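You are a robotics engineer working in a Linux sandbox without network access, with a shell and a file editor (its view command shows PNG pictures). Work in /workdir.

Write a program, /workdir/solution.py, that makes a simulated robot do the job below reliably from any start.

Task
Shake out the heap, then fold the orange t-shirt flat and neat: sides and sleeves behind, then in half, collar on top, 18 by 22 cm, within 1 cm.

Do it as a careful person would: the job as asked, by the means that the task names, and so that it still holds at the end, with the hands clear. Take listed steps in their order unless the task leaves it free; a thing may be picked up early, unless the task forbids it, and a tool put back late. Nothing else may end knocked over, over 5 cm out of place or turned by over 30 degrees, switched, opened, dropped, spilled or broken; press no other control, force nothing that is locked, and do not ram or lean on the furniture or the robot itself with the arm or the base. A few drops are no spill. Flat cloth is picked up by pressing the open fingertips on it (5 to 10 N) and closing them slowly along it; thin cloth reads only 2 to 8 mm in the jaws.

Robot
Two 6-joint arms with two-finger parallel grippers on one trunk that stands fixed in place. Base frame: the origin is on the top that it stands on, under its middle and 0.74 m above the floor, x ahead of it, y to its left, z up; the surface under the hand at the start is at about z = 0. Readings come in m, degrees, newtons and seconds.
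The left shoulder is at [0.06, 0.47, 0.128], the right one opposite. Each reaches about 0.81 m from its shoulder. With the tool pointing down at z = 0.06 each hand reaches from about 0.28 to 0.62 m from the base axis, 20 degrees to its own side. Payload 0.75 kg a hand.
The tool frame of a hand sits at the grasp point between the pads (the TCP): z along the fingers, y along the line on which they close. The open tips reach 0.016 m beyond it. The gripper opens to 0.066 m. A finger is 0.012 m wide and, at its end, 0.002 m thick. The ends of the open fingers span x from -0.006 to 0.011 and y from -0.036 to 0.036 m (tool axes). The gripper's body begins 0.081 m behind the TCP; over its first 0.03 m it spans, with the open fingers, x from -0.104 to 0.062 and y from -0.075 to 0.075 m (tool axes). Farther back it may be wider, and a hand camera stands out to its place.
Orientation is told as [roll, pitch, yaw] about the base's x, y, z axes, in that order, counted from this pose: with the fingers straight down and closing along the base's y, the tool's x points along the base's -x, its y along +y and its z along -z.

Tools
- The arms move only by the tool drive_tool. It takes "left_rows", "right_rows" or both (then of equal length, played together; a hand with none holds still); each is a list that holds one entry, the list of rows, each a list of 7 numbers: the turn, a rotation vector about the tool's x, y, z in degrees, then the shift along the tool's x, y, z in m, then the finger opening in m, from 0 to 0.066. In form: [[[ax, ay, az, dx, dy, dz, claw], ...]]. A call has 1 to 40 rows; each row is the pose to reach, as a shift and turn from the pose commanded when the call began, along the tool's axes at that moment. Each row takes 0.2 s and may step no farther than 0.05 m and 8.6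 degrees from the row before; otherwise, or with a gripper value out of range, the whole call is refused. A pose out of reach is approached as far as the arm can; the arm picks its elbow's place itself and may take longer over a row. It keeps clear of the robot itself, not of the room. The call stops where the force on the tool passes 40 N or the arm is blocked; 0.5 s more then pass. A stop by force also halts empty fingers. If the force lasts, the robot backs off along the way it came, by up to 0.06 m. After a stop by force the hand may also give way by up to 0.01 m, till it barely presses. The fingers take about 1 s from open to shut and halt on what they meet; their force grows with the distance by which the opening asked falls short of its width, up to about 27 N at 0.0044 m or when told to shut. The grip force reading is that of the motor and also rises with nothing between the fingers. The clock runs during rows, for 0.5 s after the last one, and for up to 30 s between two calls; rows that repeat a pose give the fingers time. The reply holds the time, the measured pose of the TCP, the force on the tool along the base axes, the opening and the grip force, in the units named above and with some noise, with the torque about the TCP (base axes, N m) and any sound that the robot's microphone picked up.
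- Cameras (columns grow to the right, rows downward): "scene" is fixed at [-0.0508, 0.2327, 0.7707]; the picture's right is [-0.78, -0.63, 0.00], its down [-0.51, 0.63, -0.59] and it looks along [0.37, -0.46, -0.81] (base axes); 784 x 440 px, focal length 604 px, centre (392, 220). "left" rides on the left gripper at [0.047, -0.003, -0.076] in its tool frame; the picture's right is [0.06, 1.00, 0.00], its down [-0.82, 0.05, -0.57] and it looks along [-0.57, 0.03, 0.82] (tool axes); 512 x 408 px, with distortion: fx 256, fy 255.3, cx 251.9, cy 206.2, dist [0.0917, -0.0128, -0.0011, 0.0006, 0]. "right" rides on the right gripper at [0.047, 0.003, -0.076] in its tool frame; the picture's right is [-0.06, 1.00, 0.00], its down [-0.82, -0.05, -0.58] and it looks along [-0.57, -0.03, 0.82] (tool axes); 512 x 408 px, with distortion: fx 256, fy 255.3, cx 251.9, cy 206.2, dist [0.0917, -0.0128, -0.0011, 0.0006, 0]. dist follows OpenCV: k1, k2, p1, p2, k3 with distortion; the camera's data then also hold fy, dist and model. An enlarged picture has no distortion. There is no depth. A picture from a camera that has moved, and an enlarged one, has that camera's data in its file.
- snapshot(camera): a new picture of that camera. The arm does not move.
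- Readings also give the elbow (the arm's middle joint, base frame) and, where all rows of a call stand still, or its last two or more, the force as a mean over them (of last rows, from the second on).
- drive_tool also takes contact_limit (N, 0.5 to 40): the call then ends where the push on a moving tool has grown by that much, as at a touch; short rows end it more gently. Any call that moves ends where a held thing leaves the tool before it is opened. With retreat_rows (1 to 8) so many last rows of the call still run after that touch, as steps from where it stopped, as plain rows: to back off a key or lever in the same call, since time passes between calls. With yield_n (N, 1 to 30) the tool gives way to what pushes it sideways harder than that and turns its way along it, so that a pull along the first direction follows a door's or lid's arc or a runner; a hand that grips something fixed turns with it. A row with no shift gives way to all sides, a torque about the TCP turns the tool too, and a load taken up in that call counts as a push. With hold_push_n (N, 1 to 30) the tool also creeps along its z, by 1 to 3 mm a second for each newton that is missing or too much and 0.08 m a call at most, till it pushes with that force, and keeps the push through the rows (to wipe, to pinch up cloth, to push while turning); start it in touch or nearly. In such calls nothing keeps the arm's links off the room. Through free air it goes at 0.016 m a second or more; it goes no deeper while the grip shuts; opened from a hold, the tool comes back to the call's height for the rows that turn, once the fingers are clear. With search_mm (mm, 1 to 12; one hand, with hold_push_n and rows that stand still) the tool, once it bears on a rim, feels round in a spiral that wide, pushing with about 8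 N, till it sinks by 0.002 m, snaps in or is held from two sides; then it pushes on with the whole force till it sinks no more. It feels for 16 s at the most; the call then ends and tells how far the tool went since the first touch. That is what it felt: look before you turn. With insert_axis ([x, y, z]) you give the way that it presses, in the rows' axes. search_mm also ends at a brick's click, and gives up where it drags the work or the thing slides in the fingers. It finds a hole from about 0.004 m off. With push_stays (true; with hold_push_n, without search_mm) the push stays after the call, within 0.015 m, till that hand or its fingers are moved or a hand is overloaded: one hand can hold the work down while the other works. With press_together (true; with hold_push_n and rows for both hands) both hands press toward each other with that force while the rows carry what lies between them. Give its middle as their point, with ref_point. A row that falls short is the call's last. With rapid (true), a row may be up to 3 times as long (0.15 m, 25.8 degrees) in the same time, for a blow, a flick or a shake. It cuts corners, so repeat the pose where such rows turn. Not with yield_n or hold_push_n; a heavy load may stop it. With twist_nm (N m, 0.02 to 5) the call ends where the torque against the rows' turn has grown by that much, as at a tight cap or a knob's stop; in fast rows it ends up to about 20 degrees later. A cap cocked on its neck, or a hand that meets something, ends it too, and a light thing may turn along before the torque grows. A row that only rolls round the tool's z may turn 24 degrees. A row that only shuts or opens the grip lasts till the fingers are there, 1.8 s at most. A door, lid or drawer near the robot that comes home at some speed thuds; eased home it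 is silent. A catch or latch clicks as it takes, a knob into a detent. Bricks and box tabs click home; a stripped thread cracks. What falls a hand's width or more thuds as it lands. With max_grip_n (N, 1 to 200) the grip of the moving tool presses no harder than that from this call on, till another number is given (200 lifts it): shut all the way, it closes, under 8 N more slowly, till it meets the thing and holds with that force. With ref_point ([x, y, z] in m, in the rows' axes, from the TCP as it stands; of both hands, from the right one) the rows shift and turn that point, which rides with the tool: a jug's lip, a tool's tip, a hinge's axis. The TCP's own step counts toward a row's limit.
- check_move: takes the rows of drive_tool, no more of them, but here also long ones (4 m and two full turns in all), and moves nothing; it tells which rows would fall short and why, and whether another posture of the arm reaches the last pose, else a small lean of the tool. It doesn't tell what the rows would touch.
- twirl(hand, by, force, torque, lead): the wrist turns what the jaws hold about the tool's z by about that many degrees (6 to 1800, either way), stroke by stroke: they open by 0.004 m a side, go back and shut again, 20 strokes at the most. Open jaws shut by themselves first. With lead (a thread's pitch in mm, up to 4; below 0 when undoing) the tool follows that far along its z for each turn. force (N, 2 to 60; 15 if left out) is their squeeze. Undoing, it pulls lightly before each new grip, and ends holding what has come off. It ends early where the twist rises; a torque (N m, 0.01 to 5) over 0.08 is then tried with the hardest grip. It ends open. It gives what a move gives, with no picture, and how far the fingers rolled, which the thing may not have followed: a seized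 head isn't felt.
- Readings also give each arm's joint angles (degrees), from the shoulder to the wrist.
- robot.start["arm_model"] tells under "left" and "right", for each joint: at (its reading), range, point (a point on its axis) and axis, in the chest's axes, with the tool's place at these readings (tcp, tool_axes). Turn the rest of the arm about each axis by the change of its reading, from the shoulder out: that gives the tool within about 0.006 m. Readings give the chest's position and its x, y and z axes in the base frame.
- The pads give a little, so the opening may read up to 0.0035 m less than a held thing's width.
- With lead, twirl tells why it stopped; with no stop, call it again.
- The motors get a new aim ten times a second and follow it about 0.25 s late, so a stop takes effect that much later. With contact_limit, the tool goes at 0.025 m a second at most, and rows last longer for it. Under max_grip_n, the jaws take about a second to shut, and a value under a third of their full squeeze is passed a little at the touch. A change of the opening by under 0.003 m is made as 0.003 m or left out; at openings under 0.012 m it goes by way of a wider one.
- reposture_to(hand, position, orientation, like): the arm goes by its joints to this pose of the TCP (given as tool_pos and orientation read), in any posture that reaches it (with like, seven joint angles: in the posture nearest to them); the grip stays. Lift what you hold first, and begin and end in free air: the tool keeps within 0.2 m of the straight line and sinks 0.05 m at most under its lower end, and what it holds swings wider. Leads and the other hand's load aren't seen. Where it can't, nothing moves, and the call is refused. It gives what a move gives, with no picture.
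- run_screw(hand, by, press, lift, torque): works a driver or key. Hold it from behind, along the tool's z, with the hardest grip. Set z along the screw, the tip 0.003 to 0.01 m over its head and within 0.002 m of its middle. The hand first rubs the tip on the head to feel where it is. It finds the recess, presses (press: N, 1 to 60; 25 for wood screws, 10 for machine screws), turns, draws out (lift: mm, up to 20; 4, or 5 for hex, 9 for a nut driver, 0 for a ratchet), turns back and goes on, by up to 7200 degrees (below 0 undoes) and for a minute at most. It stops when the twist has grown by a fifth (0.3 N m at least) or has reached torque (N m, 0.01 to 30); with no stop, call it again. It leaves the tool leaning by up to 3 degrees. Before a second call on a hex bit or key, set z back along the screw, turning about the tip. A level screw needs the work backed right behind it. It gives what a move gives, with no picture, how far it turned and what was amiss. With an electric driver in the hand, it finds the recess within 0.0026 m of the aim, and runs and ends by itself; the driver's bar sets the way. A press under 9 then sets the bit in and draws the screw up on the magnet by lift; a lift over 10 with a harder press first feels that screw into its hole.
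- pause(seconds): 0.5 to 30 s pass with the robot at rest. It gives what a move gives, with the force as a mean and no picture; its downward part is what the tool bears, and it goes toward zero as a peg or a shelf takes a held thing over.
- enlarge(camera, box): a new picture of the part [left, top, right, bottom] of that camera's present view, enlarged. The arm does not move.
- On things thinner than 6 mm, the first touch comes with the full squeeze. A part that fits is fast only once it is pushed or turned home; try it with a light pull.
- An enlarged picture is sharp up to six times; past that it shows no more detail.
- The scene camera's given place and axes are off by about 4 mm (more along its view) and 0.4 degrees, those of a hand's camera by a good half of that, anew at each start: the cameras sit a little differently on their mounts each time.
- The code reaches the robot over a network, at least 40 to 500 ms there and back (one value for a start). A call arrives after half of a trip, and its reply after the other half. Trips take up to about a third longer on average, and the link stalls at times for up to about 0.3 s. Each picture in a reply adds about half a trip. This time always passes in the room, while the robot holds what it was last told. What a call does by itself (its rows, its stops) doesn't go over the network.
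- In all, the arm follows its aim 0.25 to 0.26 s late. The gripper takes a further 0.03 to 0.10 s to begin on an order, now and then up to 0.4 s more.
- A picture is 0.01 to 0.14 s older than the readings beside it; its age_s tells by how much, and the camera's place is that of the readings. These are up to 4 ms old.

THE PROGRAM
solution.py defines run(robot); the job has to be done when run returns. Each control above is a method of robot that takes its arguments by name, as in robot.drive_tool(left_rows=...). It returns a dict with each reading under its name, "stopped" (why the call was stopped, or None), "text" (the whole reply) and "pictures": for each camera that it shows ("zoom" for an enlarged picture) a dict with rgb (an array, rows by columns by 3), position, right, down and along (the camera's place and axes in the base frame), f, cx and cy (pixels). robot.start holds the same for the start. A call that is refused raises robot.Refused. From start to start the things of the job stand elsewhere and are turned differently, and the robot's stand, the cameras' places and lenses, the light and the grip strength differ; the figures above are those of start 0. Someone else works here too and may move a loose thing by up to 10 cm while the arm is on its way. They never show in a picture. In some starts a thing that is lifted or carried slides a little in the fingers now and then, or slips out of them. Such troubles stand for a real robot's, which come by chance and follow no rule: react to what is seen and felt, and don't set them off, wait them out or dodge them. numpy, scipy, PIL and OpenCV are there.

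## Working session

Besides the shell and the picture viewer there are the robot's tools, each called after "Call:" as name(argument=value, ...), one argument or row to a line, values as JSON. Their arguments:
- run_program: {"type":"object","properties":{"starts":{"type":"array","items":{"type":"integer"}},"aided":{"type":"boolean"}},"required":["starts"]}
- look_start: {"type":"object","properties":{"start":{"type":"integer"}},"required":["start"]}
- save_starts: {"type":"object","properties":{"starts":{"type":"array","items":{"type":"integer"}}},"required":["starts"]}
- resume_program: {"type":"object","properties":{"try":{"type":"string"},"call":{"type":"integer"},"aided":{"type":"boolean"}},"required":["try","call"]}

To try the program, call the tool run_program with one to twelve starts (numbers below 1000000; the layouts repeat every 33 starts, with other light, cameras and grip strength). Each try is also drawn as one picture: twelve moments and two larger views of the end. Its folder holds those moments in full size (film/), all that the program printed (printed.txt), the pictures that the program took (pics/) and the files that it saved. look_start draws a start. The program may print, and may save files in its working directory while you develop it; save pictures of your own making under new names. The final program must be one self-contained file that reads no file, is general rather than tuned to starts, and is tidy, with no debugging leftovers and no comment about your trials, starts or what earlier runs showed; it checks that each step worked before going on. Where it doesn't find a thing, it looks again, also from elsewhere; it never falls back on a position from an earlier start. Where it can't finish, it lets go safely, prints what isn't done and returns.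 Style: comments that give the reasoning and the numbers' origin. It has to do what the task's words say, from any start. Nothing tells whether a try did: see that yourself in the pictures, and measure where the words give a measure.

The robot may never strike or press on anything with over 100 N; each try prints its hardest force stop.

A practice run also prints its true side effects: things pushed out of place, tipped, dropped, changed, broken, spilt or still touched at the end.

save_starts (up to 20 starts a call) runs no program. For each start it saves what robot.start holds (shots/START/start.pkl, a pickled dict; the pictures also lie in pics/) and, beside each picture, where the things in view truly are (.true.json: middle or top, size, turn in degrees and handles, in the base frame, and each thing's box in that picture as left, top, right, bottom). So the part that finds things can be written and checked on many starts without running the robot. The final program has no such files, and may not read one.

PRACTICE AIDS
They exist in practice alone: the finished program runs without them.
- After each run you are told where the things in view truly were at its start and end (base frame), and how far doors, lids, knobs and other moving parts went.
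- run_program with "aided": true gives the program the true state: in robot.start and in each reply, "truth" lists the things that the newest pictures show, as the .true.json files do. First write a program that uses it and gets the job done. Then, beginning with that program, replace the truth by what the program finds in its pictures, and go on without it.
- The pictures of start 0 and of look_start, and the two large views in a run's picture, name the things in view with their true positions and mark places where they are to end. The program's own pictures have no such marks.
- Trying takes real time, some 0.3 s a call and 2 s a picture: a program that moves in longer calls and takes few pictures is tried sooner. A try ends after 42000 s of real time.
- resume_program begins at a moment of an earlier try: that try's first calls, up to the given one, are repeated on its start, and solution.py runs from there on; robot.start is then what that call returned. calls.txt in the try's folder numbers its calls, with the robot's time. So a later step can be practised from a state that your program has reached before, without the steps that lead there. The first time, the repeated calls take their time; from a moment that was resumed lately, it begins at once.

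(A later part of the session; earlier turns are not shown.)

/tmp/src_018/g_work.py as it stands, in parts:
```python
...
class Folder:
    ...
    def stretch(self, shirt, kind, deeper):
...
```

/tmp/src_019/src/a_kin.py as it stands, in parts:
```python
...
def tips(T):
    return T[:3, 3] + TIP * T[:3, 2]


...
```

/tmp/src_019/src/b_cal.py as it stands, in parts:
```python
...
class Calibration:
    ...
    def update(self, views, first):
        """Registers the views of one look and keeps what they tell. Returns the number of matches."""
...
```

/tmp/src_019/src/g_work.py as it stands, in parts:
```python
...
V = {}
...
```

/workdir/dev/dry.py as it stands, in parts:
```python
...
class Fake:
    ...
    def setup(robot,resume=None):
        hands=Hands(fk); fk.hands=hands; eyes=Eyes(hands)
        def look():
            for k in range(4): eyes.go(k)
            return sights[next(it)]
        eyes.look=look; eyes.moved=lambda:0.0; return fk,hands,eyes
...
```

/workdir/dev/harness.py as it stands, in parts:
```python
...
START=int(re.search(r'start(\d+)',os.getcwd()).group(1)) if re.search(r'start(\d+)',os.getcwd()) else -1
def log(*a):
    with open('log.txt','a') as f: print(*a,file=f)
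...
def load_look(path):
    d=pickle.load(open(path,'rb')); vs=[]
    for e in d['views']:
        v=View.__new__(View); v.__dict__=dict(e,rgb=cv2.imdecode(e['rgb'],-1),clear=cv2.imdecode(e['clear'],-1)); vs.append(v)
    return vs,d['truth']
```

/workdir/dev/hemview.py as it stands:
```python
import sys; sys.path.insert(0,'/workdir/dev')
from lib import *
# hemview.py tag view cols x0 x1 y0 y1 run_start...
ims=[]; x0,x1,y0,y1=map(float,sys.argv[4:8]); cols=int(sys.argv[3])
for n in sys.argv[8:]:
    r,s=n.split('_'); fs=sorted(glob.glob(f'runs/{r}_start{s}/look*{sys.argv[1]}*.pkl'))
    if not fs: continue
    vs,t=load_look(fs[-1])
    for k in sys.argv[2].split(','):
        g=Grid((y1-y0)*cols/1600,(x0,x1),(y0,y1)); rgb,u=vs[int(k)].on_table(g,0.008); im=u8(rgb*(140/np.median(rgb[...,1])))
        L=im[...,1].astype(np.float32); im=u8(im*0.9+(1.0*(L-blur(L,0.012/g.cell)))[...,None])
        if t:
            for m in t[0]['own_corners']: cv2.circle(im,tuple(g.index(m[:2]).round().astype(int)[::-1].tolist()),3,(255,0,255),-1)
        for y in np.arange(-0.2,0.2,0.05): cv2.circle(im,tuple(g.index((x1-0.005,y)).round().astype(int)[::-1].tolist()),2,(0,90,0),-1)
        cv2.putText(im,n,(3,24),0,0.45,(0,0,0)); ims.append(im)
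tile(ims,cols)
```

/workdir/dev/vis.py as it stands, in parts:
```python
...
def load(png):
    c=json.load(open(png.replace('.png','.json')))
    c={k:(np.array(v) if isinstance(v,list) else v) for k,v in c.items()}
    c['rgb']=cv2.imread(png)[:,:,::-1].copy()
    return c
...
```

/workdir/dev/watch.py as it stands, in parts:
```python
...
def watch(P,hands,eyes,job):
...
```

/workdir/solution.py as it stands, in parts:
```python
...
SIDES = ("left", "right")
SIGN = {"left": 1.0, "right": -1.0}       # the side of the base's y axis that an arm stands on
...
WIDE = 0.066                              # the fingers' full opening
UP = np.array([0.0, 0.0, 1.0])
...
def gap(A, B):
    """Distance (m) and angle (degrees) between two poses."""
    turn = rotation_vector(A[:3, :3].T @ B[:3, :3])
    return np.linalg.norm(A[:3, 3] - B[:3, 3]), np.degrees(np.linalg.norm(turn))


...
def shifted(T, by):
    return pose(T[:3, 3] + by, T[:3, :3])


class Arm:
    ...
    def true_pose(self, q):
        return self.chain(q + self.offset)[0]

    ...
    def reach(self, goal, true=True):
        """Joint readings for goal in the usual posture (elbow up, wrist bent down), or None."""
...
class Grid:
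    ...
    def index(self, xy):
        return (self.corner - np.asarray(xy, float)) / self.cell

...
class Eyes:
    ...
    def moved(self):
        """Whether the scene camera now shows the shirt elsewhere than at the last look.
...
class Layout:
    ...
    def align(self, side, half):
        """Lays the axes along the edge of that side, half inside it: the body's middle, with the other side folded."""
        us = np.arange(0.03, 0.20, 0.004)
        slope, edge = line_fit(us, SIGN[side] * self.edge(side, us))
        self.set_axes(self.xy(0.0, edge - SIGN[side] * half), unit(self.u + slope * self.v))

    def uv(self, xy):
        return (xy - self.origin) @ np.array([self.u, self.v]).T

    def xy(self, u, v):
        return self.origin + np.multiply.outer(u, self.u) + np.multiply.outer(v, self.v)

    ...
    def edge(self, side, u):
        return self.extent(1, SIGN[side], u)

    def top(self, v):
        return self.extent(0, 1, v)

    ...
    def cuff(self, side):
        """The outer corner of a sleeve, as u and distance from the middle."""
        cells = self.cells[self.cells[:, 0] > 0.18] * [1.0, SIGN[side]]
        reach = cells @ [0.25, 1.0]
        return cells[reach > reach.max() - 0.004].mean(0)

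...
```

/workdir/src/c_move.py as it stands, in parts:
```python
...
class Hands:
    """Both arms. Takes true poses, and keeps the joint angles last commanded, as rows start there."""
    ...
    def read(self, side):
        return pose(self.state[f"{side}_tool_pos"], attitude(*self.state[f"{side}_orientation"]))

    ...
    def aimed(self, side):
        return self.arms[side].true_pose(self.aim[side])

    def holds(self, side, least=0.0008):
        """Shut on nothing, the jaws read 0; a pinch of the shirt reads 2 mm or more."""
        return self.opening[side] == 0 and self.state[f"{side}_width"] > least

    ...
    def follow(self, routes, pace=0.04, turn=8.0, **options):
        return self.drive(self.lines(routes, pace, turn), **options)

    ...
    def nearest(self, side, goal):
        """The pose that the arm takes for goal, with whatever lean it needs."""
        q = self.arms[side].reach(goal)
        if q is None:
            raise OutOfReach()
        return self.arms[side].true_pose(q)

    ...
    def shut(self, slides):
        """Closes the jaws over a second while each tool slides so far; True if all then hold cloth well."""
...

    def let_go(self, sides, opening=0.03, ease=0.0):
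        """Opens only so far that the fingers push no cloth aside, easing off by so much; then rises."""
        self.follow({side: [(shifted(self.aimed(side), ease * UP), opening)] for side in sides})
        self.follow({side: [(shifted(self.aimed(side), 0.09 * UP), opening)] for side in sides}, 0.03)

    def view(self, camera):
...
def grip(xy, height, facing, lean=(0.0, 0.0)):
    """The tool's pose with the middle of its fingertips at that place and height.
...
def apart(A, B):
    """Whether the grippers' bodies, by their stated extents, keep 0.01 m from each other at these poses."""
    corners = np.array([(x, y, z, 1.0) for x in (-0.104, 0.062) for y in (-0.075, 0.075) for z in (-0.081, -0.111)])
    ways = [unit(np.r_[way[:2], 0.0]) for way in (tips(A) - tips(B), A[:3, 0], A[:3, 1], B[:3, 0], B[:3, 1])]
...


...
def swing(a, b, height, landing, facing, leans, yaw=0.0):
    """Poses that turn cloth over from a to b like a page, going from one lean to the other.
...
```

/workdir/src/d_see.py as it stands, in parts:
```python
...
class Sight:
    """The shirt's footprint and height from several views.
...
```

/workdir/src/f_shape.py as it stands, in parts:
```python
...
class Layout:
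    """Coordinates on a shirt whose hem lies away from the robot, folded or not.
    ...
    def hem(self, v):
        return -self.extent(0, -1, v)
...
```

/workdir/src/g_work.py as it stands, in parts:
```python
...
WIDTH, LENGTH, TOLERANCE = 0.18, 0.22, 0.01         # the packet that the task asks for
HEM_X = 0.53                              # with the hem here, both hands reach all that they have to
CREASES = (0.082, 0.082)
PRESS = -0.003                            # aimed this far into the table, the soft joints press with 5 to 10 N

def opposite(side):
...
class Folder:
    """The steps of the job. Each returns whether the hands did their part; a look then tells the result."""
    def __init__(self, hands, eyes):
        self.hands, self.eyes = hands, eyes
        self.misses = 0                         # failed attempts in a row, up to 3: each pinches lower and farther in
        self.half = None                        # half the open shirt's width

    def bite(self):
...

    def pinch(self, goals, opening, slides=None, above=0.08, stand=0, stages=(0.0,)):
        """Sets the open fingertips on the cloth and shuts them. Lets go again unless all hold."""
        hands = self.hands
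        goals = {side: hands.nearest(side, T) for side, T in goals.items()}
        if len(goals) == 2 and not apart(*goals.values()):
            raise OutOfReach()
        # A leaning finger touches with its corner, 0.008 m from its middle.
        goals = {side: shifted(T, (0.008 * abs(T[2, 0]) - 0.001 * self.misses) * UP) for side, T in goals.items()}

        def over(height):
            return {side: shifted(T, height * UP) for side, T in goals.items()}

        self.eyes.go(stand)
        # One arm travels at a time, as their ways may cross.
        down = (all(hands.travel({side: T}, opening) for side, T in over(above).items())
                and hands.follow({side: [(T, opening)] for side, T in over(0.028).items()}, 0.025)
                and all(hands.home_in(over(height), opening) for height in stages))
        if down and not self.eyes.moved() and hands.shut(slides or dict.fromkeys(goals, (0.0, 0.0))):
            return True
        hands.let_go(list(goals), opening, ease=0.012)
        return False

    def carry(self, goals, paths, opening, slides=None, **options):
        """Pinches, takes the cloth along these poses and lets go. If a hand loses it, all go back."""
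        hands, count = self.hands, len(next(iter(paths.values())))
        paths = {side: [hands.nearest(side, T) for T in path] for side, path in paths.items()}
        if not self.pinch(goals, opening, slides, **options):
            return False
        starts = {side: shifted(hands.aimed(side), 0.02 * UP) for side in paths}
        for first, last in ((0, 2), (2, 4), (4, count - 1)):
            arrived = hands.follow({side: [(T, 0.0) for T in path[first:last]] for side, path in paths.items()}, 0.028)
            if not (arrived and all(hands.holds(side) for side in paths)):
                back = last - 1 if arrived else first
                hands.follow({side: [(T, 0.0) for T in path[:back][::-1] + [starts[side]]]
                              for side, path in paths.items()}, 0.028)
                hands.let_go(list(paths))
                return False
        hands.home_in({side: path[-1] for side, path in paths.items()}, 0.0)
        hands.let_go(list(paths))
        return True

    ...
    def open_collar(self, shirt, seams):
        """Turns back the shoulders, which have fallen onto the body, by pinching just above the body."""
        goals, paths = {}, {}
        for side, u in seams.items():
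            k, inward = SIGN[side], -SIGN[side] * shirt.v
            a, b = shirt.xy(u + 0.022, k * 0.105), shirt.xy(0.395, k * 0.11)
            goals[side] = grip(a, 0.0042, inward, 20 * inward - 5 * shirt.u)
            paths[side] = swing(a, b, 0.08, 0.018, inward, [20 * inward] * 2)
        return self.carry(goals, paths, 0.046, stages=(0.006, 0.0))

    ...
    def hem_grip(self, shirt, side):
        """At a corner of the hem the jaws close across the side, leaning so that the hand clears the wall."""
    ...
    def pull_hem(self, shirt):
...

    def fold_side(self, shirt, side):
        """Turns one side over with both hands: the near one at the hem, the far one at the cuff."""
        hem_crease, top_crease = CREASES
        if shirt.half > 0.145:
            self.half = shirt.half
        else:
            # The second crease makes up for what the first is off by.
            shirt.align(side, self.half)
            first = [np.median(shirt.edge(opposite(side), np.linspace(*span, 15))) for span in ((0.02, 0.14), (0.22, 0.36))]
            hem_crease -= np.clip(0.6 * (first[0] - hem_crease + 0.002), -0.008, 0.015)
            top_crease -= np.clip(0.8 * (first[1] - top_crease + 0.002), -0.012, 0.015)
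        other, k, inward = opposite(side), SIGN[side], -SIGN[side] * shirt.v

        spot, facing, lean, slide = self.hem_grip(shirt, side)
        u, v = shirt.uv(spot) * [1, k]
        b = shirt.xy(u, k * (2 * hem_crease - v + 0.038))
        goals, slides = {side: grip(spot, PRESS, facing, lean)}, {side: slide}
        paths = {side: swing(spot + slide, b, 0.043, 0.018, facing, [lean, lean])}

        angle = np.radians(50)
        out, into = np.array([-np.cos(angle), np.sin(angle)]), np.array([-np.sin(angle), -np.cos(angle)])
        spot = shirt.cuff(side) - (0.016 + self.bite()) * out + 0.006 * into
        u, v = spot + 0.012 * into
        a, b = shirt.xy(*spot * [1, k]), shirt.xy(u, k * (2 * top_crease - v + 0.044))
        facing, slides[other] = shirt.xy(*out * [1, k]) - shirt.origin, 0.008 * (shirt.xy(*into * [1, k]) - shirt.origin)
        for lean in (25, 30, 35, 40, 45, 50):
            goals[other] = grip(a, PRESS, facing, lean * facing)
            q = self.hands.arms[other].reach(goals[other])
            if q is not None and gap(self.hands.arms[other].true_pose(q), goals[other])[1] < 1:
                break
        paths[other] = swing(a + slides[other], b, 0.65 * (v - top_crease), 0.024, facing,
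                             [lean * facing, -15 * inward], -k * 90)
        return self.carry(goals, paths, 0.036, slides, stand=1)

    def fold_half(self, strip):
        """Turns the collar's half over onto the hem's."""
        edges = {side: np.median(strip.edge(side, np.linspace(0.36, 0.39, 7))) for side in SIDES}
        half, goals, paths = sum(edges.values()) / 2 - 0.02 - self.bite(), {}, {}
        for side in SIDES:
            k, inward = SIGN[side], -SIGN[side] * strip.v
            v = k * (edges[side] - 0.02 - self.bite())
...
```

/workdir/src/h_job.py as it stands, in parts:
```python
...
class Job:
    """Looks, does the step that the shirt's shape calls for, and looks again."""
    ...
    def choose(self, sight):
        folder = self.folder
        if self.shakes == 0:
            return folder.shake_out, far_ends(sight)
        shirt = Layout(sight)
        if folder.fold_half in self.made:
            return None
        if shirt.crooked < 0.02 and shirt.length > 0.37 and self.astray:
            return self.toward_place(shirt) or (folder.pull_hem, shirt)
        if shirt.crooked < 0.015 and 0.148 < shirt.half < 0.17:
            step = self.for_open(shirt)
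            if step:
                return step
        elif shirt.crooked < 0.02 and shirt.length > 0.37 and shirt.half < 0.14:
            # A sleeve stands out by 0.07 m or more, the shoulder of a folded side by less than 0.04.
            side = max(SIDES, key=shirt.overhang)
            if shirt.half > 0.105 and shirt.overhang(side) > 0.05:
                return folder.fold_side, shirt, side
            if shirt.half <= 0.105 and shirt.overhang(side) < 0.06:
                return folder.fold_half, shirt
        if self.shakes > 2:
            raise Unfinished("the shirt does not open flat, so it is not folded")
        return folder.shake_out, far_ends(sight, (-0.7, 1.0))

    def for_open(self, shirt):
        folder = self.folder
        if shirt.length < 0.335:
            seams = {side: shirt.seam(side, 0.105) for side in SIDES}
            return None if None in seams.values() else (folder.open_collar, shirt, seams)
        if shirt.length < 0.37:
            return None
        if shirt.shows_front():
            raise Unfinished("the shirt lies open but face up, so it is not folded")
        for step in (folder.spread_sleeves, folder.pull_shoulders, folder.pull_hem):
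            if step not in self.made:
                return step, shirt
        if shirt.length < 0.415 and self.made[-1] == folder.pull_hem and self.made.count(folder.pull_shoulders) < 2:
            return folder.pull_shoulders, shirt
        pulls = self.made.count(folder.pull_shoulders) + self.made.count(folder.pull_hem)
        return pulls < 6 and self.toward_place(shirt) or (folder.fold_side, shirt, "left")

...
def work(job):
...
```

View /tmp/m.png

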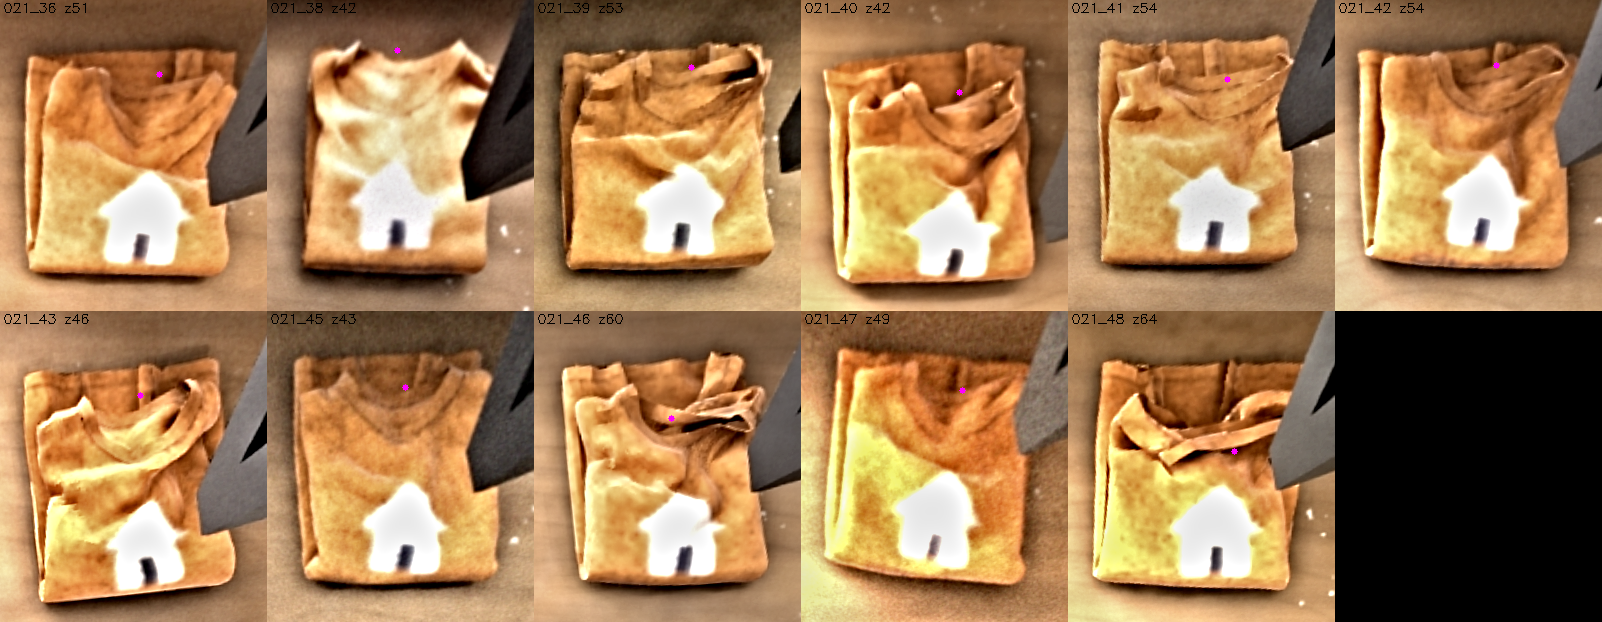

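```bash
cd /workdir; cat dev/x9.py; echo ------; cat dev/x10.py; echo -----; python3 dev/edges.py 021 36 38 39 40 41 42 43 45 46 47 48; python3 dev/halfan.py 021_{36,38,39,40,41,42,43,45,46,47,48}; cat dev/lib.py; cat src/a_kin.py
```

```text
def spy(obj,name,tag):
    f=getattr(obj,name)
    def g(*a,**k):
        r=f(*a,**k); log(tag,r,[obj.state[s+'_width'] for s in SIDES] if hasattr(obj,'state') else ''); return r
    setattr(obj,name,g)
def watch(P,hands,eyes,job):
    spy(hands,'shut','PINCH'); spy(eyes,'moved','MOVED'); spy(job.folder,'carry','CARRY')
    f=job.choose
    def choose(sight):
        step='fail'
        try:
            step=f(sight); return step
        finally:
            tag='fail' if step=='fail' else 'end' if step is None else step[0].__name__+(step[2][0] if len(step)>2 and isinstance(step[2],str) else '')
            keep(P,eyes,sight,tag)
            try:
                F=Layout(sight); us=np.arange(0.02,0.42,0.04)
                log('STEP',tag,f'half {F.half:.3f} len {F.length:.3f} crooked {F.crooked:.3f} at',F.origin,f'turn {np.degrees(np.arcsin(F.u[1])):.1f} over',*[round(F.overhang(s),3) for s in SIDES],'white',int(sight.white.sum()),'rect',np.array(sorted(cv2.minAreaRect(F.points.astype(np.float32))[1])))
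                log('EDGES',*[(F.edge(s,us)*1000).round().astype(int) for s in SIDES],'top',(F.top(np.linspace(0.07,-0.07,5))*1000).round().astype(int),'hem',(F.hem(np.linspace(0.07,-0.07,5))*1000).round().astype(int))
            except Exception: log(traceback.format_exc())
    job.choose=choose
def run(robot):
    P,hands,eyes=setup(robot); n=START%12; job=Job(hands,eyes); watch(P,hands,eyes,job)
    V.update(steps=14,arc=(0.075,0.09)[n%2],cu=(0.315,0.33)[n//6],hem_slack=0.012,hem_height=(0.038,0.048)[n//2%2],cuff_slack=0.022,cuff_height=(0.55,0.75)[n%2],half_slack=0.016,H=(0.08,0.11)[n//6])
    V.update(zip(('alpha','yaw'),((50,60),(50,90),(65,60))[n//2%3]))
    log(V)
    for s in SIDES: hands.place(s,*eyes.stand(0,s))
    job.do()
------

def spy(obj,name,tag):
    f=getattr(obj,name)
    def g(*a,**k):
        r=f(*a,**k); log(tag,r,[obj.state[s+'_width'] for s in SIDES] if hasattr(obj,'state') else ''); return r
    setattr(obj,name,g)
def watch(P,hands,eyes,job):
    spy(hands,'shut','PINCH'); spy(eyes,'moved','MOVED'); spy(job.folder,'carry','CARRY')
    f=job.choose
    def choose(sight):
        step='fail'
        try:
            step=f(sight); return step
        finally:
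            tag='fail' if step=='fail' else 'end' if step is None else step[0].__name__+(step[2][0] if len(step)>2 and isinstance(step[2],str) else '')
            keep(P,eyes,sight,tag)
            try:
                F=Layout(sight); us=np.arange(0.02,0.42,0.04)
                log('STEP',tag,f'half {F.half:.3f} len {F.length:.3f} crooked {F.crooked:.3f} at',F.origin,f'turn {np.degrees(np.arcsin(F.u[1])):.1f} over',*[round(F.overhang(s),3) for s in SIDES],'white',int(sight.white.sum()),'rect',np.array(sorted(cv2.minAreaRect(F.points.astype(np.float32))[1])))
                log('EDGES',*[(F.edge(s,us)*1000).round().astype(int) for s in SIDES],'top',(F.top(np.linspace(0.07,-0.07,5))*1000).round().astype(int),'hem',(F.hem(np.linspace(0.07,-0.07,5))*1000).round().astype(int))
            except Exception: log(traceback.format_exc())
    job.choose=choose
def run(robot):
    P,hands,eyes=setup(robot); n=START%12; job=Job(hands,eyes); watch(P,hands,eyes,job)
    V.update(steps=16,hem=(0.082,0.078)[n%2],top=0.082,sum=0.454)
    V.update(zip(('alpha','yaw'),((50,90),(65,105),(65,125))[n//2%3]))
    log(V)
    for s in SIDES: hands.place(s,*eyes.stand(0,s))
    job.do()
-----
 36 first  63  65  71  77  79  81  76  76  82  86 z35 | strip 162 159 161 165 169 169 167 169 175 177 z37 | end 195 192 189 185 183 len 207 206 211 213 216 true 211 194 201 175 z51
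 38 first  72  77  83  82  83  81  82  79  81  82 z38 | strip 171 167 169 167 169 165 165 163 169 169 z39 | end 192 172 173 174 169 len 224 224 228 226 225 true 175 204 163 197 z42
 39 first  77  85  89  89  91  91  85  84  92  96 z39 | strip 161 169 171 175 177 176 173 173 183 187 z52 | end 183 190 187 183 183 len 207 202 203 203 213 true 205 187 201 178 z53
 40 first  67  75  83  81  86  89  81  80  83  78 z38 | strip 165 167 167 167 167 173 169 169 171 167 z47 | end 187 187 185 177 183 len 205 205 207 211 215 true 214 189 196 173 z42
 41 first  93  93  93  93  93  91  90  94  97  98 z36 | strip 169 170 170 169 169 167 161 165 173 175 z51 | end 177 177 175 175 171 len 207 203 207 205 211 true 206 175 205 166 z54
 42 first  89  85  87  85  83  81  82  85  96  97 z38 | strip 176 173 175 175 173 176 169 171 183 184 z48 | end 189 189 191 187 181 len 193 189 199 205 213 true 208 189 188 179 z54
 43 first  89  89  89  89  89  91  90  92  95  92 z41 | strip 175 175 174 173 173 176 169 171 177 167 z51 | end 178 182 180 175 176 len 220 208 210 207 209 true 200 183 215 175 z46
 45 first  70  75  81  79  79  79  76  79  88  89 z40 | strip 151 159 167 167 167 169 167 169 181 177 z40 | end 168 174 173 173 173 len 212 214 218 216 216 true 212 172 206 165 z43
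 46 first  59  75  78  77  75  75  71  76  84  88 z40 | strip 159 155 163 162 162 161 163 165 171 172 z41 | end 172 172 177 178 174 len 204 205 210 206 213 true 204 171 197 163 z60
 47 first  67  73  85  91  91  93  86  83  84  88 z34 | strip 177 173 175 174 168 172 168 168 176 187 z44 | end 188 184 191 188 183 len 201 207 209 205 209 true 189 193 174 205 z49
 48 first  89  97  95  99  99 101  96  94  98  94 z26 | strip 169 175 177 171 161 164 162 162 164 162 z43 | end 189 192 192 186 181 len 201 202 208 206 214 true 188 200 174 210 z64
021_36 hem 514->514 (+0) neck0 108 neck1 491 crease 314 len 200 pinch x 134 127 z 9 8 land x 447 451 z 42 40 mid 290 crease-mid 25 w 4.9/3.8 4.7/3.6
021_38 hem 527->540 (+14) neck0 113 neck1 538 crease 343 len 198 pinch x 131 138 z 7 6 land x 498 487 z 40 39 mid 314 crease-mid 29 w 4.6/7.0 4.4/6.5
021_39 hem 520->510 (-9) neck0 107 neck1 490 crease 309 len 201 pinch x 141 127 z 7 7 land x 440 462 z 39 39 mid 293 crease-mid 16 w 5.5/7.0 4.6/5.2
021_40 hem 526->532 (+7) neck0 116 neck1 488 crease 328 len 204 pinch x 139 133 z 7 8 land x 451 458 z 40 41 mid 295 crease-mid 33 w 3.8/4.2 3.8/3.8
021_41 hem 513->520 (+8) neck0 105 neck1 490 crease 318 len 202 pinch x 147 130 z 7 7 land x 445 451 z 39 39 mid 293 crease-mid 25 w 4.4/6.7 4.4/3.9
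021_42 hem 518->509 (-9) neck0 108 neck1 494 crease 314 len 196 pinch x 146 130 z 6 8 land x 448 458 z 40 40 mid 296 crease-mid 18 w 4.3/4.6 4.3/4.0
021_43 hem 527->536 (+9) neck0 118 neck1 500 crease 332 len 204 pinch x 139 127 z 7 7 land x 439 458 z 41 40 mid 291 crease-mid 41 w 4.3/4.3 4.3/4.0
021_45 hem 516->520 (+4) neck0 107 neck1 490 crease 314 len 206 pinch x 143 133 z 7 8 land x 442 458 z 39 39 mid 294 crease-mid 20 w 4.6/6.2 4.4/5.7
021_46 hem 516->515 (-2) neck0 115 neck1 462 crease 318 len 197 pinch x 140 133 z 9 6 land x 437 455 z 39 39 mid 291 crease-mid 27 w 4.0/4.0 4.0/3.7
021_47 hem 506->505 (-1) neck0 95 neck1 476 crease 308 len 196 pinch x 131 123 z 7 8 land x 457 436 z 39 40 mid 287 crease-mid 22 w 3.7/6.2 3.5/5.0
021_48 hem 516->516 (+0) neck0 109 neck1 433 crease 316 len 200 pinch x 140 129 z 7 8 land x 447 439 z 39 39 mid 288 crease-mid 28 w 3.5/4.0 3.5/4.0
import glob, sys, pickle, time
sys.path.insert(0,'/workdir/dev')
for _f in sorted(glob.glob('/workdir/src/*.py')): exec(compile(open(_f).read(),_f,'exec'))
from vis import grid as tile
np.set_printoptions(precision=3,suppress=True,linewidth=190)
def mkview(d):
    h=d['cam']
    if h=='scene': return View(h,d['pic'])
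    v=View(h,d['pic'],np.radians(d['read'][h+'_joint angles'])[JOINTS]); v.mask_fingers(pose(d['read'][h+'_tool_pos'],attitude(*d['read'][h+'_orientation']))); return v
def u8(a): return np.clip(a,0,255).astype(np.uint8)
def cm(v,lo,hi): return cv2.applyColorMap(u8((np.nan_to_num(v,nan=lo)-lo)/(hi-lo)*255),cv2.COLORMAP_TURBO)[:,:,::-1].copy()
exec(open('/workdir/dev/harness.py').read())
import copy

import cv2
import numpy as np
from scipy import ndimage, optimize

SIDES = ("left", "right")
SIGN = {"left": 1.0, "right": -1.0}       # the side of the base's y axis that an arm stands on
JOINTS = [0, 1, 3, 4, 5, 6]               # the third of the seven listed joints is a dummy
TIP = 0.016                               # the fingertips reach this far beyond the TCP
WIDE = 0.066                              # the fingers' full opening
UP = np.array([0.0, 0.0, 1.0])


class Unfinished(Exception):
    """The job cannot be taken further; the text says what is missing."""


# ---------------------------------------------------------------- geometry

def unit(v):
    v = np.asarray(v, float)
    return v / max(np.linalg.norm(v), 1e-12)


def rotation(vector):
    return cv2.Rodrigues(np.asarray(vector, float))[0]


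def rotation_vector(R):
    return cv2.Rodrigues(np.ascontiguousarray(R))[0].ravel()


def pose(position, R):
    T = np.eye(4)
    T[:3, :3], T[:3, 3] = R, position
    return T


def attitude(roll, pitch, yaw):
    """Tool axes for an orientation as the robot tells it, in degrees."""
    a, b, c = np.radians([roll, pitch, yaw])
    return rotation([0, 0, c]) @ rotation([0, b, 0]) @ rotation([a, 0, 0]) @ np.diag([-1.0, 1.0, -1.0])


def gap(A, B):
    """Distance (m) and angle (degrees) between two poses."""
    turn = rotation_vector(A[:3, :3].T @ B[:3, :3])
    return np.linalg.norm(A[:3, 3] - B[:3, 3]), np.degrees(np.linalg.norm(turn))


def between(A, B, share):
    """A pose on the way from A to B, with the fingertips on a straight line."""
    R = A[:3, :3] @ rotation(share * rotation_vector(A[:3, :3].T @ B[:3, :3]))
    return pose(tips(A) + share * (tips(B) - tips(A)) - TIP * R[:, 2], R)


def tips(T):
    return T[:3, 3] + TIP * T[:3, 2]


def shifted(T, by):
    return pose(T[:3, 3] + by, T[:3, :3])


class Arm:
    """One arm's kinematics from robot.start. Joint angles are in radians.

    `offset` is what the true joint angles have beyond the readings; Calibration finds it.
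    """

    def __init__(self, start, side):
        model, chest = start["arm_model"][side], np.array(start["chest position"])
        self.rest = np.radians(model["at"])[JOINTS]
        self.points = np.array(model["point"])[JOINTS] + chest
        self.axes = np.array([unit(a) for a in np.array(model["axis"])[JOINTS]])
        u, _, vt = np.linalg.svd(np.array(model["tool_axes"]).T)
        self.tool = pose(np.array(model["tcp"]) + chest, u @ vt)
        self.shoulder = self.points[1]
        self.offset = np.zeros(6)
        # Keep 3 degrees off the joints' ends, and the elbow at 28 degrees or more:
        # it is straight at 11, where a small step of the tool needs a large one of the joints.
        self.low, self.high = np.radians(np.array(model["range"])[JOINTS] + [3.0, -3.0]).T
        self.low[2] = np.radians(28.0)

    def chain(self, q):
        """The tool's pose, and each joint's point and axis."""
        T, points, axes = np.eye(4), np.empty((6, 3)), np.empty((6, 3))
        for j in range(6):
            points[j] = T[:3, :3] @ self.points[j] + T[:3, 3]
            axes[j] = T[:3, :3] @ self.axes[j]
            R = rotation(self.axes[j] * (q[j] - self.rest[j]))
            T = T @ pose(self.points[j] - R @ self.points[j], R)
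        return T @ self.tool, points, axes

    def read_pose(self, q):
        return self.chain(q)[0]

    def true_pose(self, q):
        return self.chain(q + self.offset)[0]

    def solve(self, goal, q, true=True):
        """Joint readings near q that put the fingertips where goal has them, or None.

        Where a joint is at its end the tool leans instead, by choice about the line on which the
        jaws close, as that keeps both tips level.
        """
        offset, q = self.offset if true else 0.0, np.clip(q, self.low, self.high)
        W = goal[:3, :3] @ np.diag([0.02, 0.005, 0.02]) @ goal[:3, :3].T
        for _ in range(30):
            T, points, axes = self.chain(q + offset)
            error = np.r_[tips(goal) - tips(T), W @ rotation_vector(goal[:3, :3] @ T[:3, :3].T)]
            J = np.vstack([np.cross(axes, tips(T) - points).T, W @ axes.T])
            step = np.linalg.solve(J.T @ J + 1e-6 * np.eye(6), J.T @ error)
            bounds = np.maximum(self.low - q, -0.25), np.minimum(self.high - q, 0.25)
            if (step < bounds[0]).any() or (step > bounds[1]).any():
                step = optimize.lsq_linear(1e3 * J, 1e3 * error, bounds, method="bvls").x
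            if np.abs(step).max() < 3e-4:
                break
            q = q + step
        return q if np.linalg.norm(error[:3]) < 0.002 else None

    def reach(self, goal, true=True):
        """Joint readings for goal in the usual posture (elbow up, wrist bent down), or None."""
        out = goal[:2, 3] - self.shoulder[:2]
        handed = -np.sign(self.axes[0][2])            # 1 where the waist turns clockwise
        waist = -handed * np.arctan2(out[1], out[0])
        yaw = np.arctan2(-goal[0, 1], goal[1, 1])
        roll = (waist + handed * yaw + np.pi) % (2 * np.pi) - np.pi
        return self.solve(goal, np.clip([waist, 0.2, 1.4, 0.0, 1.3, roll], self.low, self.high), true)
```

```bash
cd /workdir; cp -r src /tmp/src_021; python3 - <<'E'
import re
p='src/g_work.py'; s=open(p).read()
s=s.replace('''CREASES = (0.082, 0.082)
''','''V = dict(hem_crease=0.083, top_crease=0.083, hem_c=0.015, cuff_c=0.022, hem_roll=30, cuff_roll=30, hem_height=0.043, stroke=0.03,
         half_open=0.04, half_in=0.01, half_slide=0.004, half_c=0.011, half_stroke=0.02, half_land=0.032, half_arc=0.095)
''')
s=s.replace('''    def pinch(self, goals, opening, slides=None, above=0.08, stand=0, stages=(0.0,)):''','''    def pinch(self, goals, opening, slides=None, above=0.08, stand=0, stages=(0.0,), most=WIDE):''')
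s=s.replace('''        if down and not self.eyes.moved() and hands.shut(slides or dict.fromkeys(goals, (0.0, 0.0))):
            return True
''','''        if down and not self.eyes.moved() and hands.shut(slides or dict.fromkeys(goals, (0.0, 0.0))):
            self.thick = any(hands.holds(side, most) for side in goals)
            if not self.thick:
                return True
''')
s=s.replace('''        self.half = None  ''','''        self.thick = False                      # whether the last pinch took in more layers than it should
        self.half = None  ''')
s=s.replace('''def carry(self, goals, paths, opening, slides=None, **options):''','''def carry(self, goals, paths, opening, slides=None, strokes=None, **options):''')
s=s.replace('''        hands.let_go(list(paths))
        return True
''','''        hands.let_go(list(paths), *((0.016, 0.0, strokes) if strokes else ()))
        return True
''')
s=s.replace('''            goals[side] = grip(a, 0.0042, inward''','''            goals[side] = grip(a, 0.0047 + self.thick * (0.001 + 0.001 * self.misses), inward''')
s=s.replace('''0.046, stages=(0.006, 0.0))''','''0.046, stages=(0.006, 0.0), most=WIDE if self.misses == 3 else 0.0033)''')
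a=s.index('    def fold_side'); s=s[:a]+'''    def fold_side(self, shirt, side):
        """Turns one side over with both hands: the near one at the hem, the far one at the cuff."""
        second = shirt.half < 0.145
        if second:
            shirt.align(side, self.half)
        else:
            self.half = shirt.half
        other, k = opposite(side), SIGN[side]

        def way(u, v):
            return u * shirt.u + k * v * shirt.v

        spot, facing, lean, slide = self.hem_grip(shirt, side)
        u, v = shirt.uv(spot) * [1, k]
        b = shirt.xy(u, k * (2 * V["hem_crease"] - v + V["hem_c"]))
        goals, slides = {side: grip(spot, PRESS, facing, lean)}, {side: slide}
        paths = {side: swing(spot + slide, b, V["hem_height"], 0.018, facing, [lean, lean + way(0, V["hem_roll"])])}

        out, into = turned(np.array([0.0, 1.0]), 40), turned(np.array([0.0, 1.0]), 130)
        spot = shirt.cuff(side) - (0.016 + self.bite()) * out + 0.006 * into
        u, v = spot + 0.012 * into
        a, b = shirt.xy(*spot * [1, k]), shirt.xy(u, k * (2 * V["top_crease"] - v + V["cuff_c"]))
        facing, slides[other] = way(*out), 0.008 * way(*into)
        for lean in (25, 30, 35, 40, 45, 50):
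            goals[other] = grip(a, PRESS, facing, lean * facing)
            q = self.hands.arms[other].reach(goals[other])
            if q is not None and gap(self.hands.arms[other].true_pose(q), goals[other])[1] < 1:
                break
        paths[other] = swing(a + slides[other], b, 0.65 * (v - V["top_crease"]), 0.028 if second else 0.022, facing,
                             [lean * facing, V["cuff_roll"] * facing], -k * 90)
        strokes = {side: way(0, -V["stroke"]), other: -V["stroke"] * facing}
        return self.carry(goals, paths, 0.036, slides, strokes, stand=1)

    def fold_half(self, strip):
        """Turns the collar's half over onto the hem's."""
        edges = {side: np.median(strip.edge(side, np.linspace(0.36, 0.39, 7))) for side in SIDES}
        half, goals, paths = sum(edges.values()) / 2, {}, {}
        for side in SIDES:
            k, inward, margin = SIGN[side], -SIGN[side] * strip.v, V["half_margin"] + self.bite()
            v = k * (edges[side] - margin)
            u = strip.top(v) - V["half_in"] - self.bite()
            a, b = strip.xy(u, v), strip.xy(2 * LENGTH + V["half_c"] - (u - V["half_open"] / 2), k * (half - margin))
            goals[side] = grip(a, PRESS + 0.003, inward, 28 * inward)
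            paths[side] = swing(a, b, V["half_arc"], V["half_land"], inward, [28 * inward] * 2)
        return self.carry(goals, paths, V["half_open"], dict.fromkeys(SIDES, -V["half_slide"] * strip.u),
                          dict.fromkeys(SIDES, -V["half_stroke"] * strip.u))
'''
open(p,'w').write(s)
p='src/c_move.py'; s=open(p).read()
s=s.replace('''    def let_go(self, sides, opening=0.03, ease=0.0):''','''    def let_go(self, sides, opening=0.03, ease=0.0, strokes=None):''')
s=s.replace('''        self.follow({side: [(shifted(self.aimed(side), 0.09 * UP), opening)] for side in sides}, 0.03)
''','''        if strokes:
            self.follow({side: [(shifted(self.aimed(side), np.r_[strokes[side], 0.0]), opening)] for side in sides}, 0.01)
        self.follow({side: [(shifted(self.aimed(side), 0.09 * UP), opening)] for side in sides}, 0.03)
''')
open(p,'w').write(s)
E
grep -n "def fold_half" -A16 runs/019_start*/solution.py 2>/dev/null | head -30; ls runs/021_start36 | head -30; python3 -c "
import numpy as np
def across(v): return np.array([-v[1], v[0]])
def turned(v, degrees): return np.cos(np.radians(degrees)) * v + np.sin(np.radians(degrees)) * across(v)
a=np.radians(50); print(turned(np.array([0.0, 1.0]), 40), turned(np.array([0.0, 1.0]), 130), [-np.cos(a), np.sin(a)], [-np.sin(a), -np.cos(a)])"
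```

```text
runs/019_start12/solution.py:1034:    def fold_half(self, strip):
runs/019_start12/solution.py-1035-        """Turns the collar's half over onto the hem's."""
runs/019_start12/solution.py-1036-        goals, paths = {}, {}
runs/019_start12/solution.py-1037-        for side in SIDES:
runs/019_start12/solution.py-1038-            k, inward = SIGN[side], -SIGN[side] * strip.v
runs/019_start12/solution.py-1039-            v = np.clip(strip.edge(side, 0.37) - 0.016, 0.06, 0.08)
runs/019_start12/solution.py-1040-            u = strip.top(k * v) - 0.01
runs/019_start12/solution.py-1041-            a, b = strip.xy(u, k * v), strip.xy(2 * LENGTH + V["half_slack"] - u, k * v)
runs/019_start12/solution.py-1042-            goals[side] = grip(a, PRESS, inward, 28 * inward)
runs/019_start12/solution.py-1043-            paths[side] = swing(a, b, V["H"], 0.04, inward, [28 * inward] * 2)
runs/019_start12/solution.py-1044-        return self.carry(goals, paths, 0.04, dict.fromkeys(SIDES, -0.008 * strip.u))
runs/019_start12/solution.py-1045-
runs/019_start12/solution.py-1046-
runs/019_start12/solution.py-1047-# ---------------------------------------------------------------- the job
runs/019_start12/solution.py-1048-
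runs/019_start12/solution.py-1049-class Job:
runs/019_start12/solution.py-1050-    """Looks, does the step that the shirt's shape calls for, and looks again."""
--
runs/019_start13/solution.py:1034:    def fold_half(self, strip):
runs/019_start13/solution.py-1035-        """Turns the collar's half over onto the hem's."""
runs/019_start13/solution.py-1036-        goals, paths = {}, {}
runs/019_start13/solution.py-1037-        for side in SIDES:
runs/019_start13/solution.py-1038-            k, inward = SIGN[side], -SIGN[side] * strip.v
runs/019_start13/solution.py-1039-            v = np.clip(strip.edge(side, 0.37) - 0.016, 0.06, 0.08)
runs/019_start13/solution.py-1040-            u = strip.top(k * v) - 0.01
runs/019_start13/solution.py-1041-            a, b = strip.xy(u, k * v), strip.xy(2 * LENGTH + V["half_slack"] - u, k * v)
runs/019_start13/solution.py-1042-            goals[side] = grip(a, PRESS, inward, 28 * inward)
runs/019_start13/solution.py-1043-            paths[side] = swing(a, b, V["H"], 0.04, inward, [28 * inward] * 2)
runs/019_start13/solution.py-1044-        return self.carry(goals, paths, 0.04, dict.fromkeys(SIDES, -0.008 * strip.u))
runs/019_start13/solution.py-1045-
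calls.txt
film
film.png
log.txt
look015_shake_out.pkl
look015_shake_out.png
look040_open_collar.pkl
look040_open_collar.png
look067_spread_sleeves.pkl
look067_spread_sleeves.png
look093_pull_shoulders.pkl
look093_pull_shoulders.png
look119_pull_hem.pkl
look119_pull_hem.png
look145_fold_sidel.pkl
look145_fold_sidel.png
look171_fold_sider.pkl
look171_fold_sider.png
look197_fold_half.pkl
look197_fold_half.png
look223_end.pkl
look223_end.png
moves.pkl
pics
printed.txt
solution.py
state
[-0.64278761  0.76604444] [-0.76604444 -0.64278761] [np.float64(-0.6427876096865394), np.float64(0.766044443118978)] [np.float64(-0.766044443118978), np.float64(-0.6427876096865394)]
```

```bash
cd /workdir; python3 - <<'E'
p='src/h_job.py'; s=open(p).read()
s=s.replace('''        if self.shakes > 2:
''','''        if 0.13 < shirt.half < 0.18 and folder.fold_side not in self.made and self.made.count(self.stretch) < 2:
            return self.stretch, shirt
        if self.shakes > 2:
''')
s=s.replace('''    def for_open(self, shirt):''','''    def stretch(self, shirt):
        """A body that lies askew or pleated may come right when it is drawn by the hem."""
        return self.folder.pull_hem(shirt)

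    def for_open(self, shirt):''')
open(p,'w').write(s)
p='src/g_work.py'; s=open(p).read()
s=s.replace("half_c=0.011,","half_c=0.024, half_margin=0.016,")
open(p,'w').write(s)
E
cat > dev/x12.py <<'E'
def run(robot):
    P,hands,eyes=setup(robot); n=START%12; job=Job(hands,eyes); watch(P,hands,eyes,job)
    V.update(hem_roll=(0,30,45)[n%3],cuff_roll=(20,45)[n//3%2],hem_height=(0.043,0.058)[n//6],half_stroke=(0.02,0.0)[n//2%2])
    V.update(zip(('half_open','half_in','half_slide'),((0.04,0.01,0.008),(0.046,0.015,0.006))[n%2]))
    log({k:V[k] for k in ('hem_roll','cuff_roll','hem_height','half_open','half_stroke')})
    work(job)
E
cat > /tmp/reach.py <<'E'
import sys; sys.path.insert(0,'/workdir/dev')
from lib import *
st=pickle.load(open('/workdir/runs/012_start5/state/33.pkl','rb'))
class F: start=st['start']
hands=Hands(F); f=Folder(hands,None)
def carry(goals,paths,opening,slides=None,strokes=None,**o):
    for side,path in paths.items():
        P=[goals[side]]+path+[shifted(path[-1],np.r_[strokes[side],0])]
        N=[hands.nearest(side,T) for T in P]
        print('  ',side,'lean err',np.array([gap(a,b)[1] for a,b in zip(P,N)]).round(0),'end',tips(N[-1]),'z',N[-1][:3,2])
        c=np.array([(x,y,z,1.0) for x in (-0.104,0.062) for y in (-0.075,0.075) for z in (-0.081,-0.111)])
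        C=np.array([(c@T.T)[:,:3] for T in N]); print('      body min z',C[...,2].min().round(3),'max x',C[...,0].max().round(3),'min r',np.linalg.norm(C[...,:2],axis=2).min().round(3))
    print('   apart',[bool(apart(a,b)) for a,b in zip(*paths.values())])
f.carry=carry
S={t:Layout(Sight(load_look(glob.glob(f'/workdir/runs/021_start38/look*{t}.pkl')[0])[0])) for t in ('fold_sidel','fold_sider','fold_half')}
for hr,cr in ((0,20),(30,45),(45,45)):
    V.update(hem_roll=hr,cuff_roll=cr); print(hr,cr)
    f.fold_side(S['fold_sidel'],'left'); f.fold_side(copy.copy(S['fold_sider']),'right')
f.fold_half(S['fold_half'])
E
python3 /tmp/reach.py; python3 dev/dry.py dev/x12.py runs/021_start38/look*.pkl
```

```text
0 20
   left lean err [0. 0. 0. 0. 0. 0. 0. 0. 0. 1.] end [0.514 0.008 0.018] z [ 0.398  0.013 -0.917]
      body min z 0.064 max x 0.576 min r 0.409
   right lean err [0. 0. 0. 0. 0. 0. 0. 0. 0. 0.] end [ 0.207 -0.057  0.022] z [ 0.21  0.27 -0.94]
      body min z 0.041 max x 0.33 min r 0.132
   apart [True, True, True, True, True, True, True, True]
   right lean err [0. 0. 0. 0. 0. 0. 0. 0. 0. 5.] end [0.509 0.013 0.018] z [ 0.45   0.024 -0.893]
      body min z 0.064 max x 0.578 min r 0.402
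   left lean err [0. 0. 0. 0. 0. 0. 0. 0. 0. 0.] end [0.179 0.041 0.028] z [ 0.23  -0.253 -0.94 ]
      body min z 0.041 max x 0.301 min r 0.097
   apart [True, True, True, True, True, True, True, True]
30 45
   left lean err [ 0.  0.  0.  0.  0.  4. 12. 20. 25. 37.] end [0.514 0.008 0.018] z [ 0.833  0.287 -0.473]
      body min z -0.017 max x 0.578 min r 0.376
   right lean err [ 0.  0.  0.  0.  0.  0.  0.  3.  9. 11.] end [ 0.207 -0.057  0.022] z [ 0.251  0.587 -0.77 ]
      body min z 0.038 max x 0.319 min r 0.127
   apart [True, True, True, True, True, True, True, True]
   right lean err [ 0.  0.  0.  0.  0.  6. 14. 21. 27. 38.] end [0.509 0.013 0.018] z [ 0.865 -0.21  -0.456]
      body min z -0.02 max x 0.578 min r 0.374
   left lean err [ 0.  0.  0.  0.  0.  0.  0.  3. 10. 13.] end [0.179 0.041 0.028] z [ 0.265 -0.573 -0.776]
      body min z 0.041 max x 0.291 min r 0.094
   apart [True, True, True, True, True, True, True, True]
45 45
   left lean err [ 0.  0.  0.  0.  0. 13. 24. 35. 42. 53.] end [0.514 0.008 0.018] z [ 0.945  0.244 -0.217]
      body min z -0.056 max x 0.581 min r 0.374
   right lean err [ 0.  0.  0.  0.  0.  0.  0.  3.  9. 11.] end [ 0.207 -0.057  0.022] z [ 0.251  0.587 -0.77 ]
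      body min z 0.038 max x 0.319 min r 0.127
   apart [True, True, True, True, True, True, True, True]
   right lean err [ 0.  0.  0.  0.  0. 14. 25. 36. 43. 54.] end [0.509 0.013 0.018] z [ 0.964 -0.162 -0.211]
      body min z -0.056 max x 0.578 min r 0.37
   left lean err [ 0.  0.  0.  0.  0.  0.  0.  3. 10. 13.] end [0.179 0.041 0.028] z [ 0.265 -0.573 -0.776]
      body min z 0.041 max x 0.291 min r 0.094
   apart [True, True, True, True, True, True, True, True]
   left lean err [0. 0. 0. 0. 0. 0. 0. 0. 0. 0.] end [0.486 0.072 0.032] z [-0.    -0.47  -0.883]
      body min z 0.057 max x 0.561 min r 0.051
   right lean err [0. 0. 0. 0. 0. 0. 0. 0. 0. 0.] end [ 0.479 -0.063  0.032] z [ 0.     0.47  -0.883]
      body min z 0.057 max x 0.554 min r 0.054
   apart [True, True, True, True, True, True, True, True]
STEP shake_out half 0.080 len 0.209 crooked 0.029 at [0.287 0.034] turn 46.5 over 0.005 0.019 size [0.154 0.214] white 0 rect [0.161 0.239]
STEP open_collar half 0.158 len 0.294 crooked 0.004 at [ 0.531 -0.024] turn 6.6 over 0.079 0.086 size [0.41  0.289] white 123 rect [0.293 0.482]
STEP spread_sleeves half 0.158 len 0.425 crooked 0.005 at [ 0.517 -0.015] turn 5.0 over 0.08 0.081 size [0.413 0.42 ] white 37 rect [0.429 0.476]
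STEP pull_shoulders half 0.158 len 0.402 crooked 0.002 at [ 0.501 -0.012] turn 6.0 over 0.077 0.086 size [0.421 0.396] white 474 rect [0.404 0.479]
STEP pull_hem half 0.156 len 0.427 crooked 0.004 at [0.479 0.006] turn -0.0 over 0.078 0.086 size [0.418 0.421] white 0 rect [0.429 0.476]
STEP fold_sidel half 0.158 len 0.433 crooked 0.006 at [0.529 0.006] turn -2.2 over 0.084 0.073 size [0.416 0.426] white 69 rect [0.435 0.474]
STEP fold_sider half 0.119 len 0.431 crooked 0.008 at [ 0.531 -0.027] turn -2.2 over 0.006 0.076 size [0.29  0.427] white 0 rect [0.32  0.438]
STEP fold_half half 0.084 len 0.435 crooked 0.004 at [0.535 0.005] turn 0.0 over -0.0 0.007 size [0.17  0.432] white 0 rect [0.173 0.438]
STEP end half 0.086 len 0.205 crooked 0.005 at [ 0.546 -0.001] turn 3.6 over 0.001 0.002 size [0.173 0.204] white 1508 rect [0.175 0.209]
The shirt is folded to 17.3 by 20.4 cm.
Not done: that is more than 1 cm off 18 by 22 cm.
0 ok 834 3.0
The shirt is folded to 17.3 by 20.4 cm.
Not done: that is more than 1 cm off 18 by 22 cm.
3 ok 834 3.0
The shirt is folded to 17.3 by 20.4 cm.
Not done: that is more than 1 cm off 18 by 22 cm.
5 ok 841 3.0
```

```bash
cd /workdir; rm -f /tmp/m.png; python3 dev/hemview.py sider 5 6 0.36 0.56 -0.08 0.14 021_{36,38,39,40,41,42,43,45,46,47,48}
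```

```text
(no output)
```

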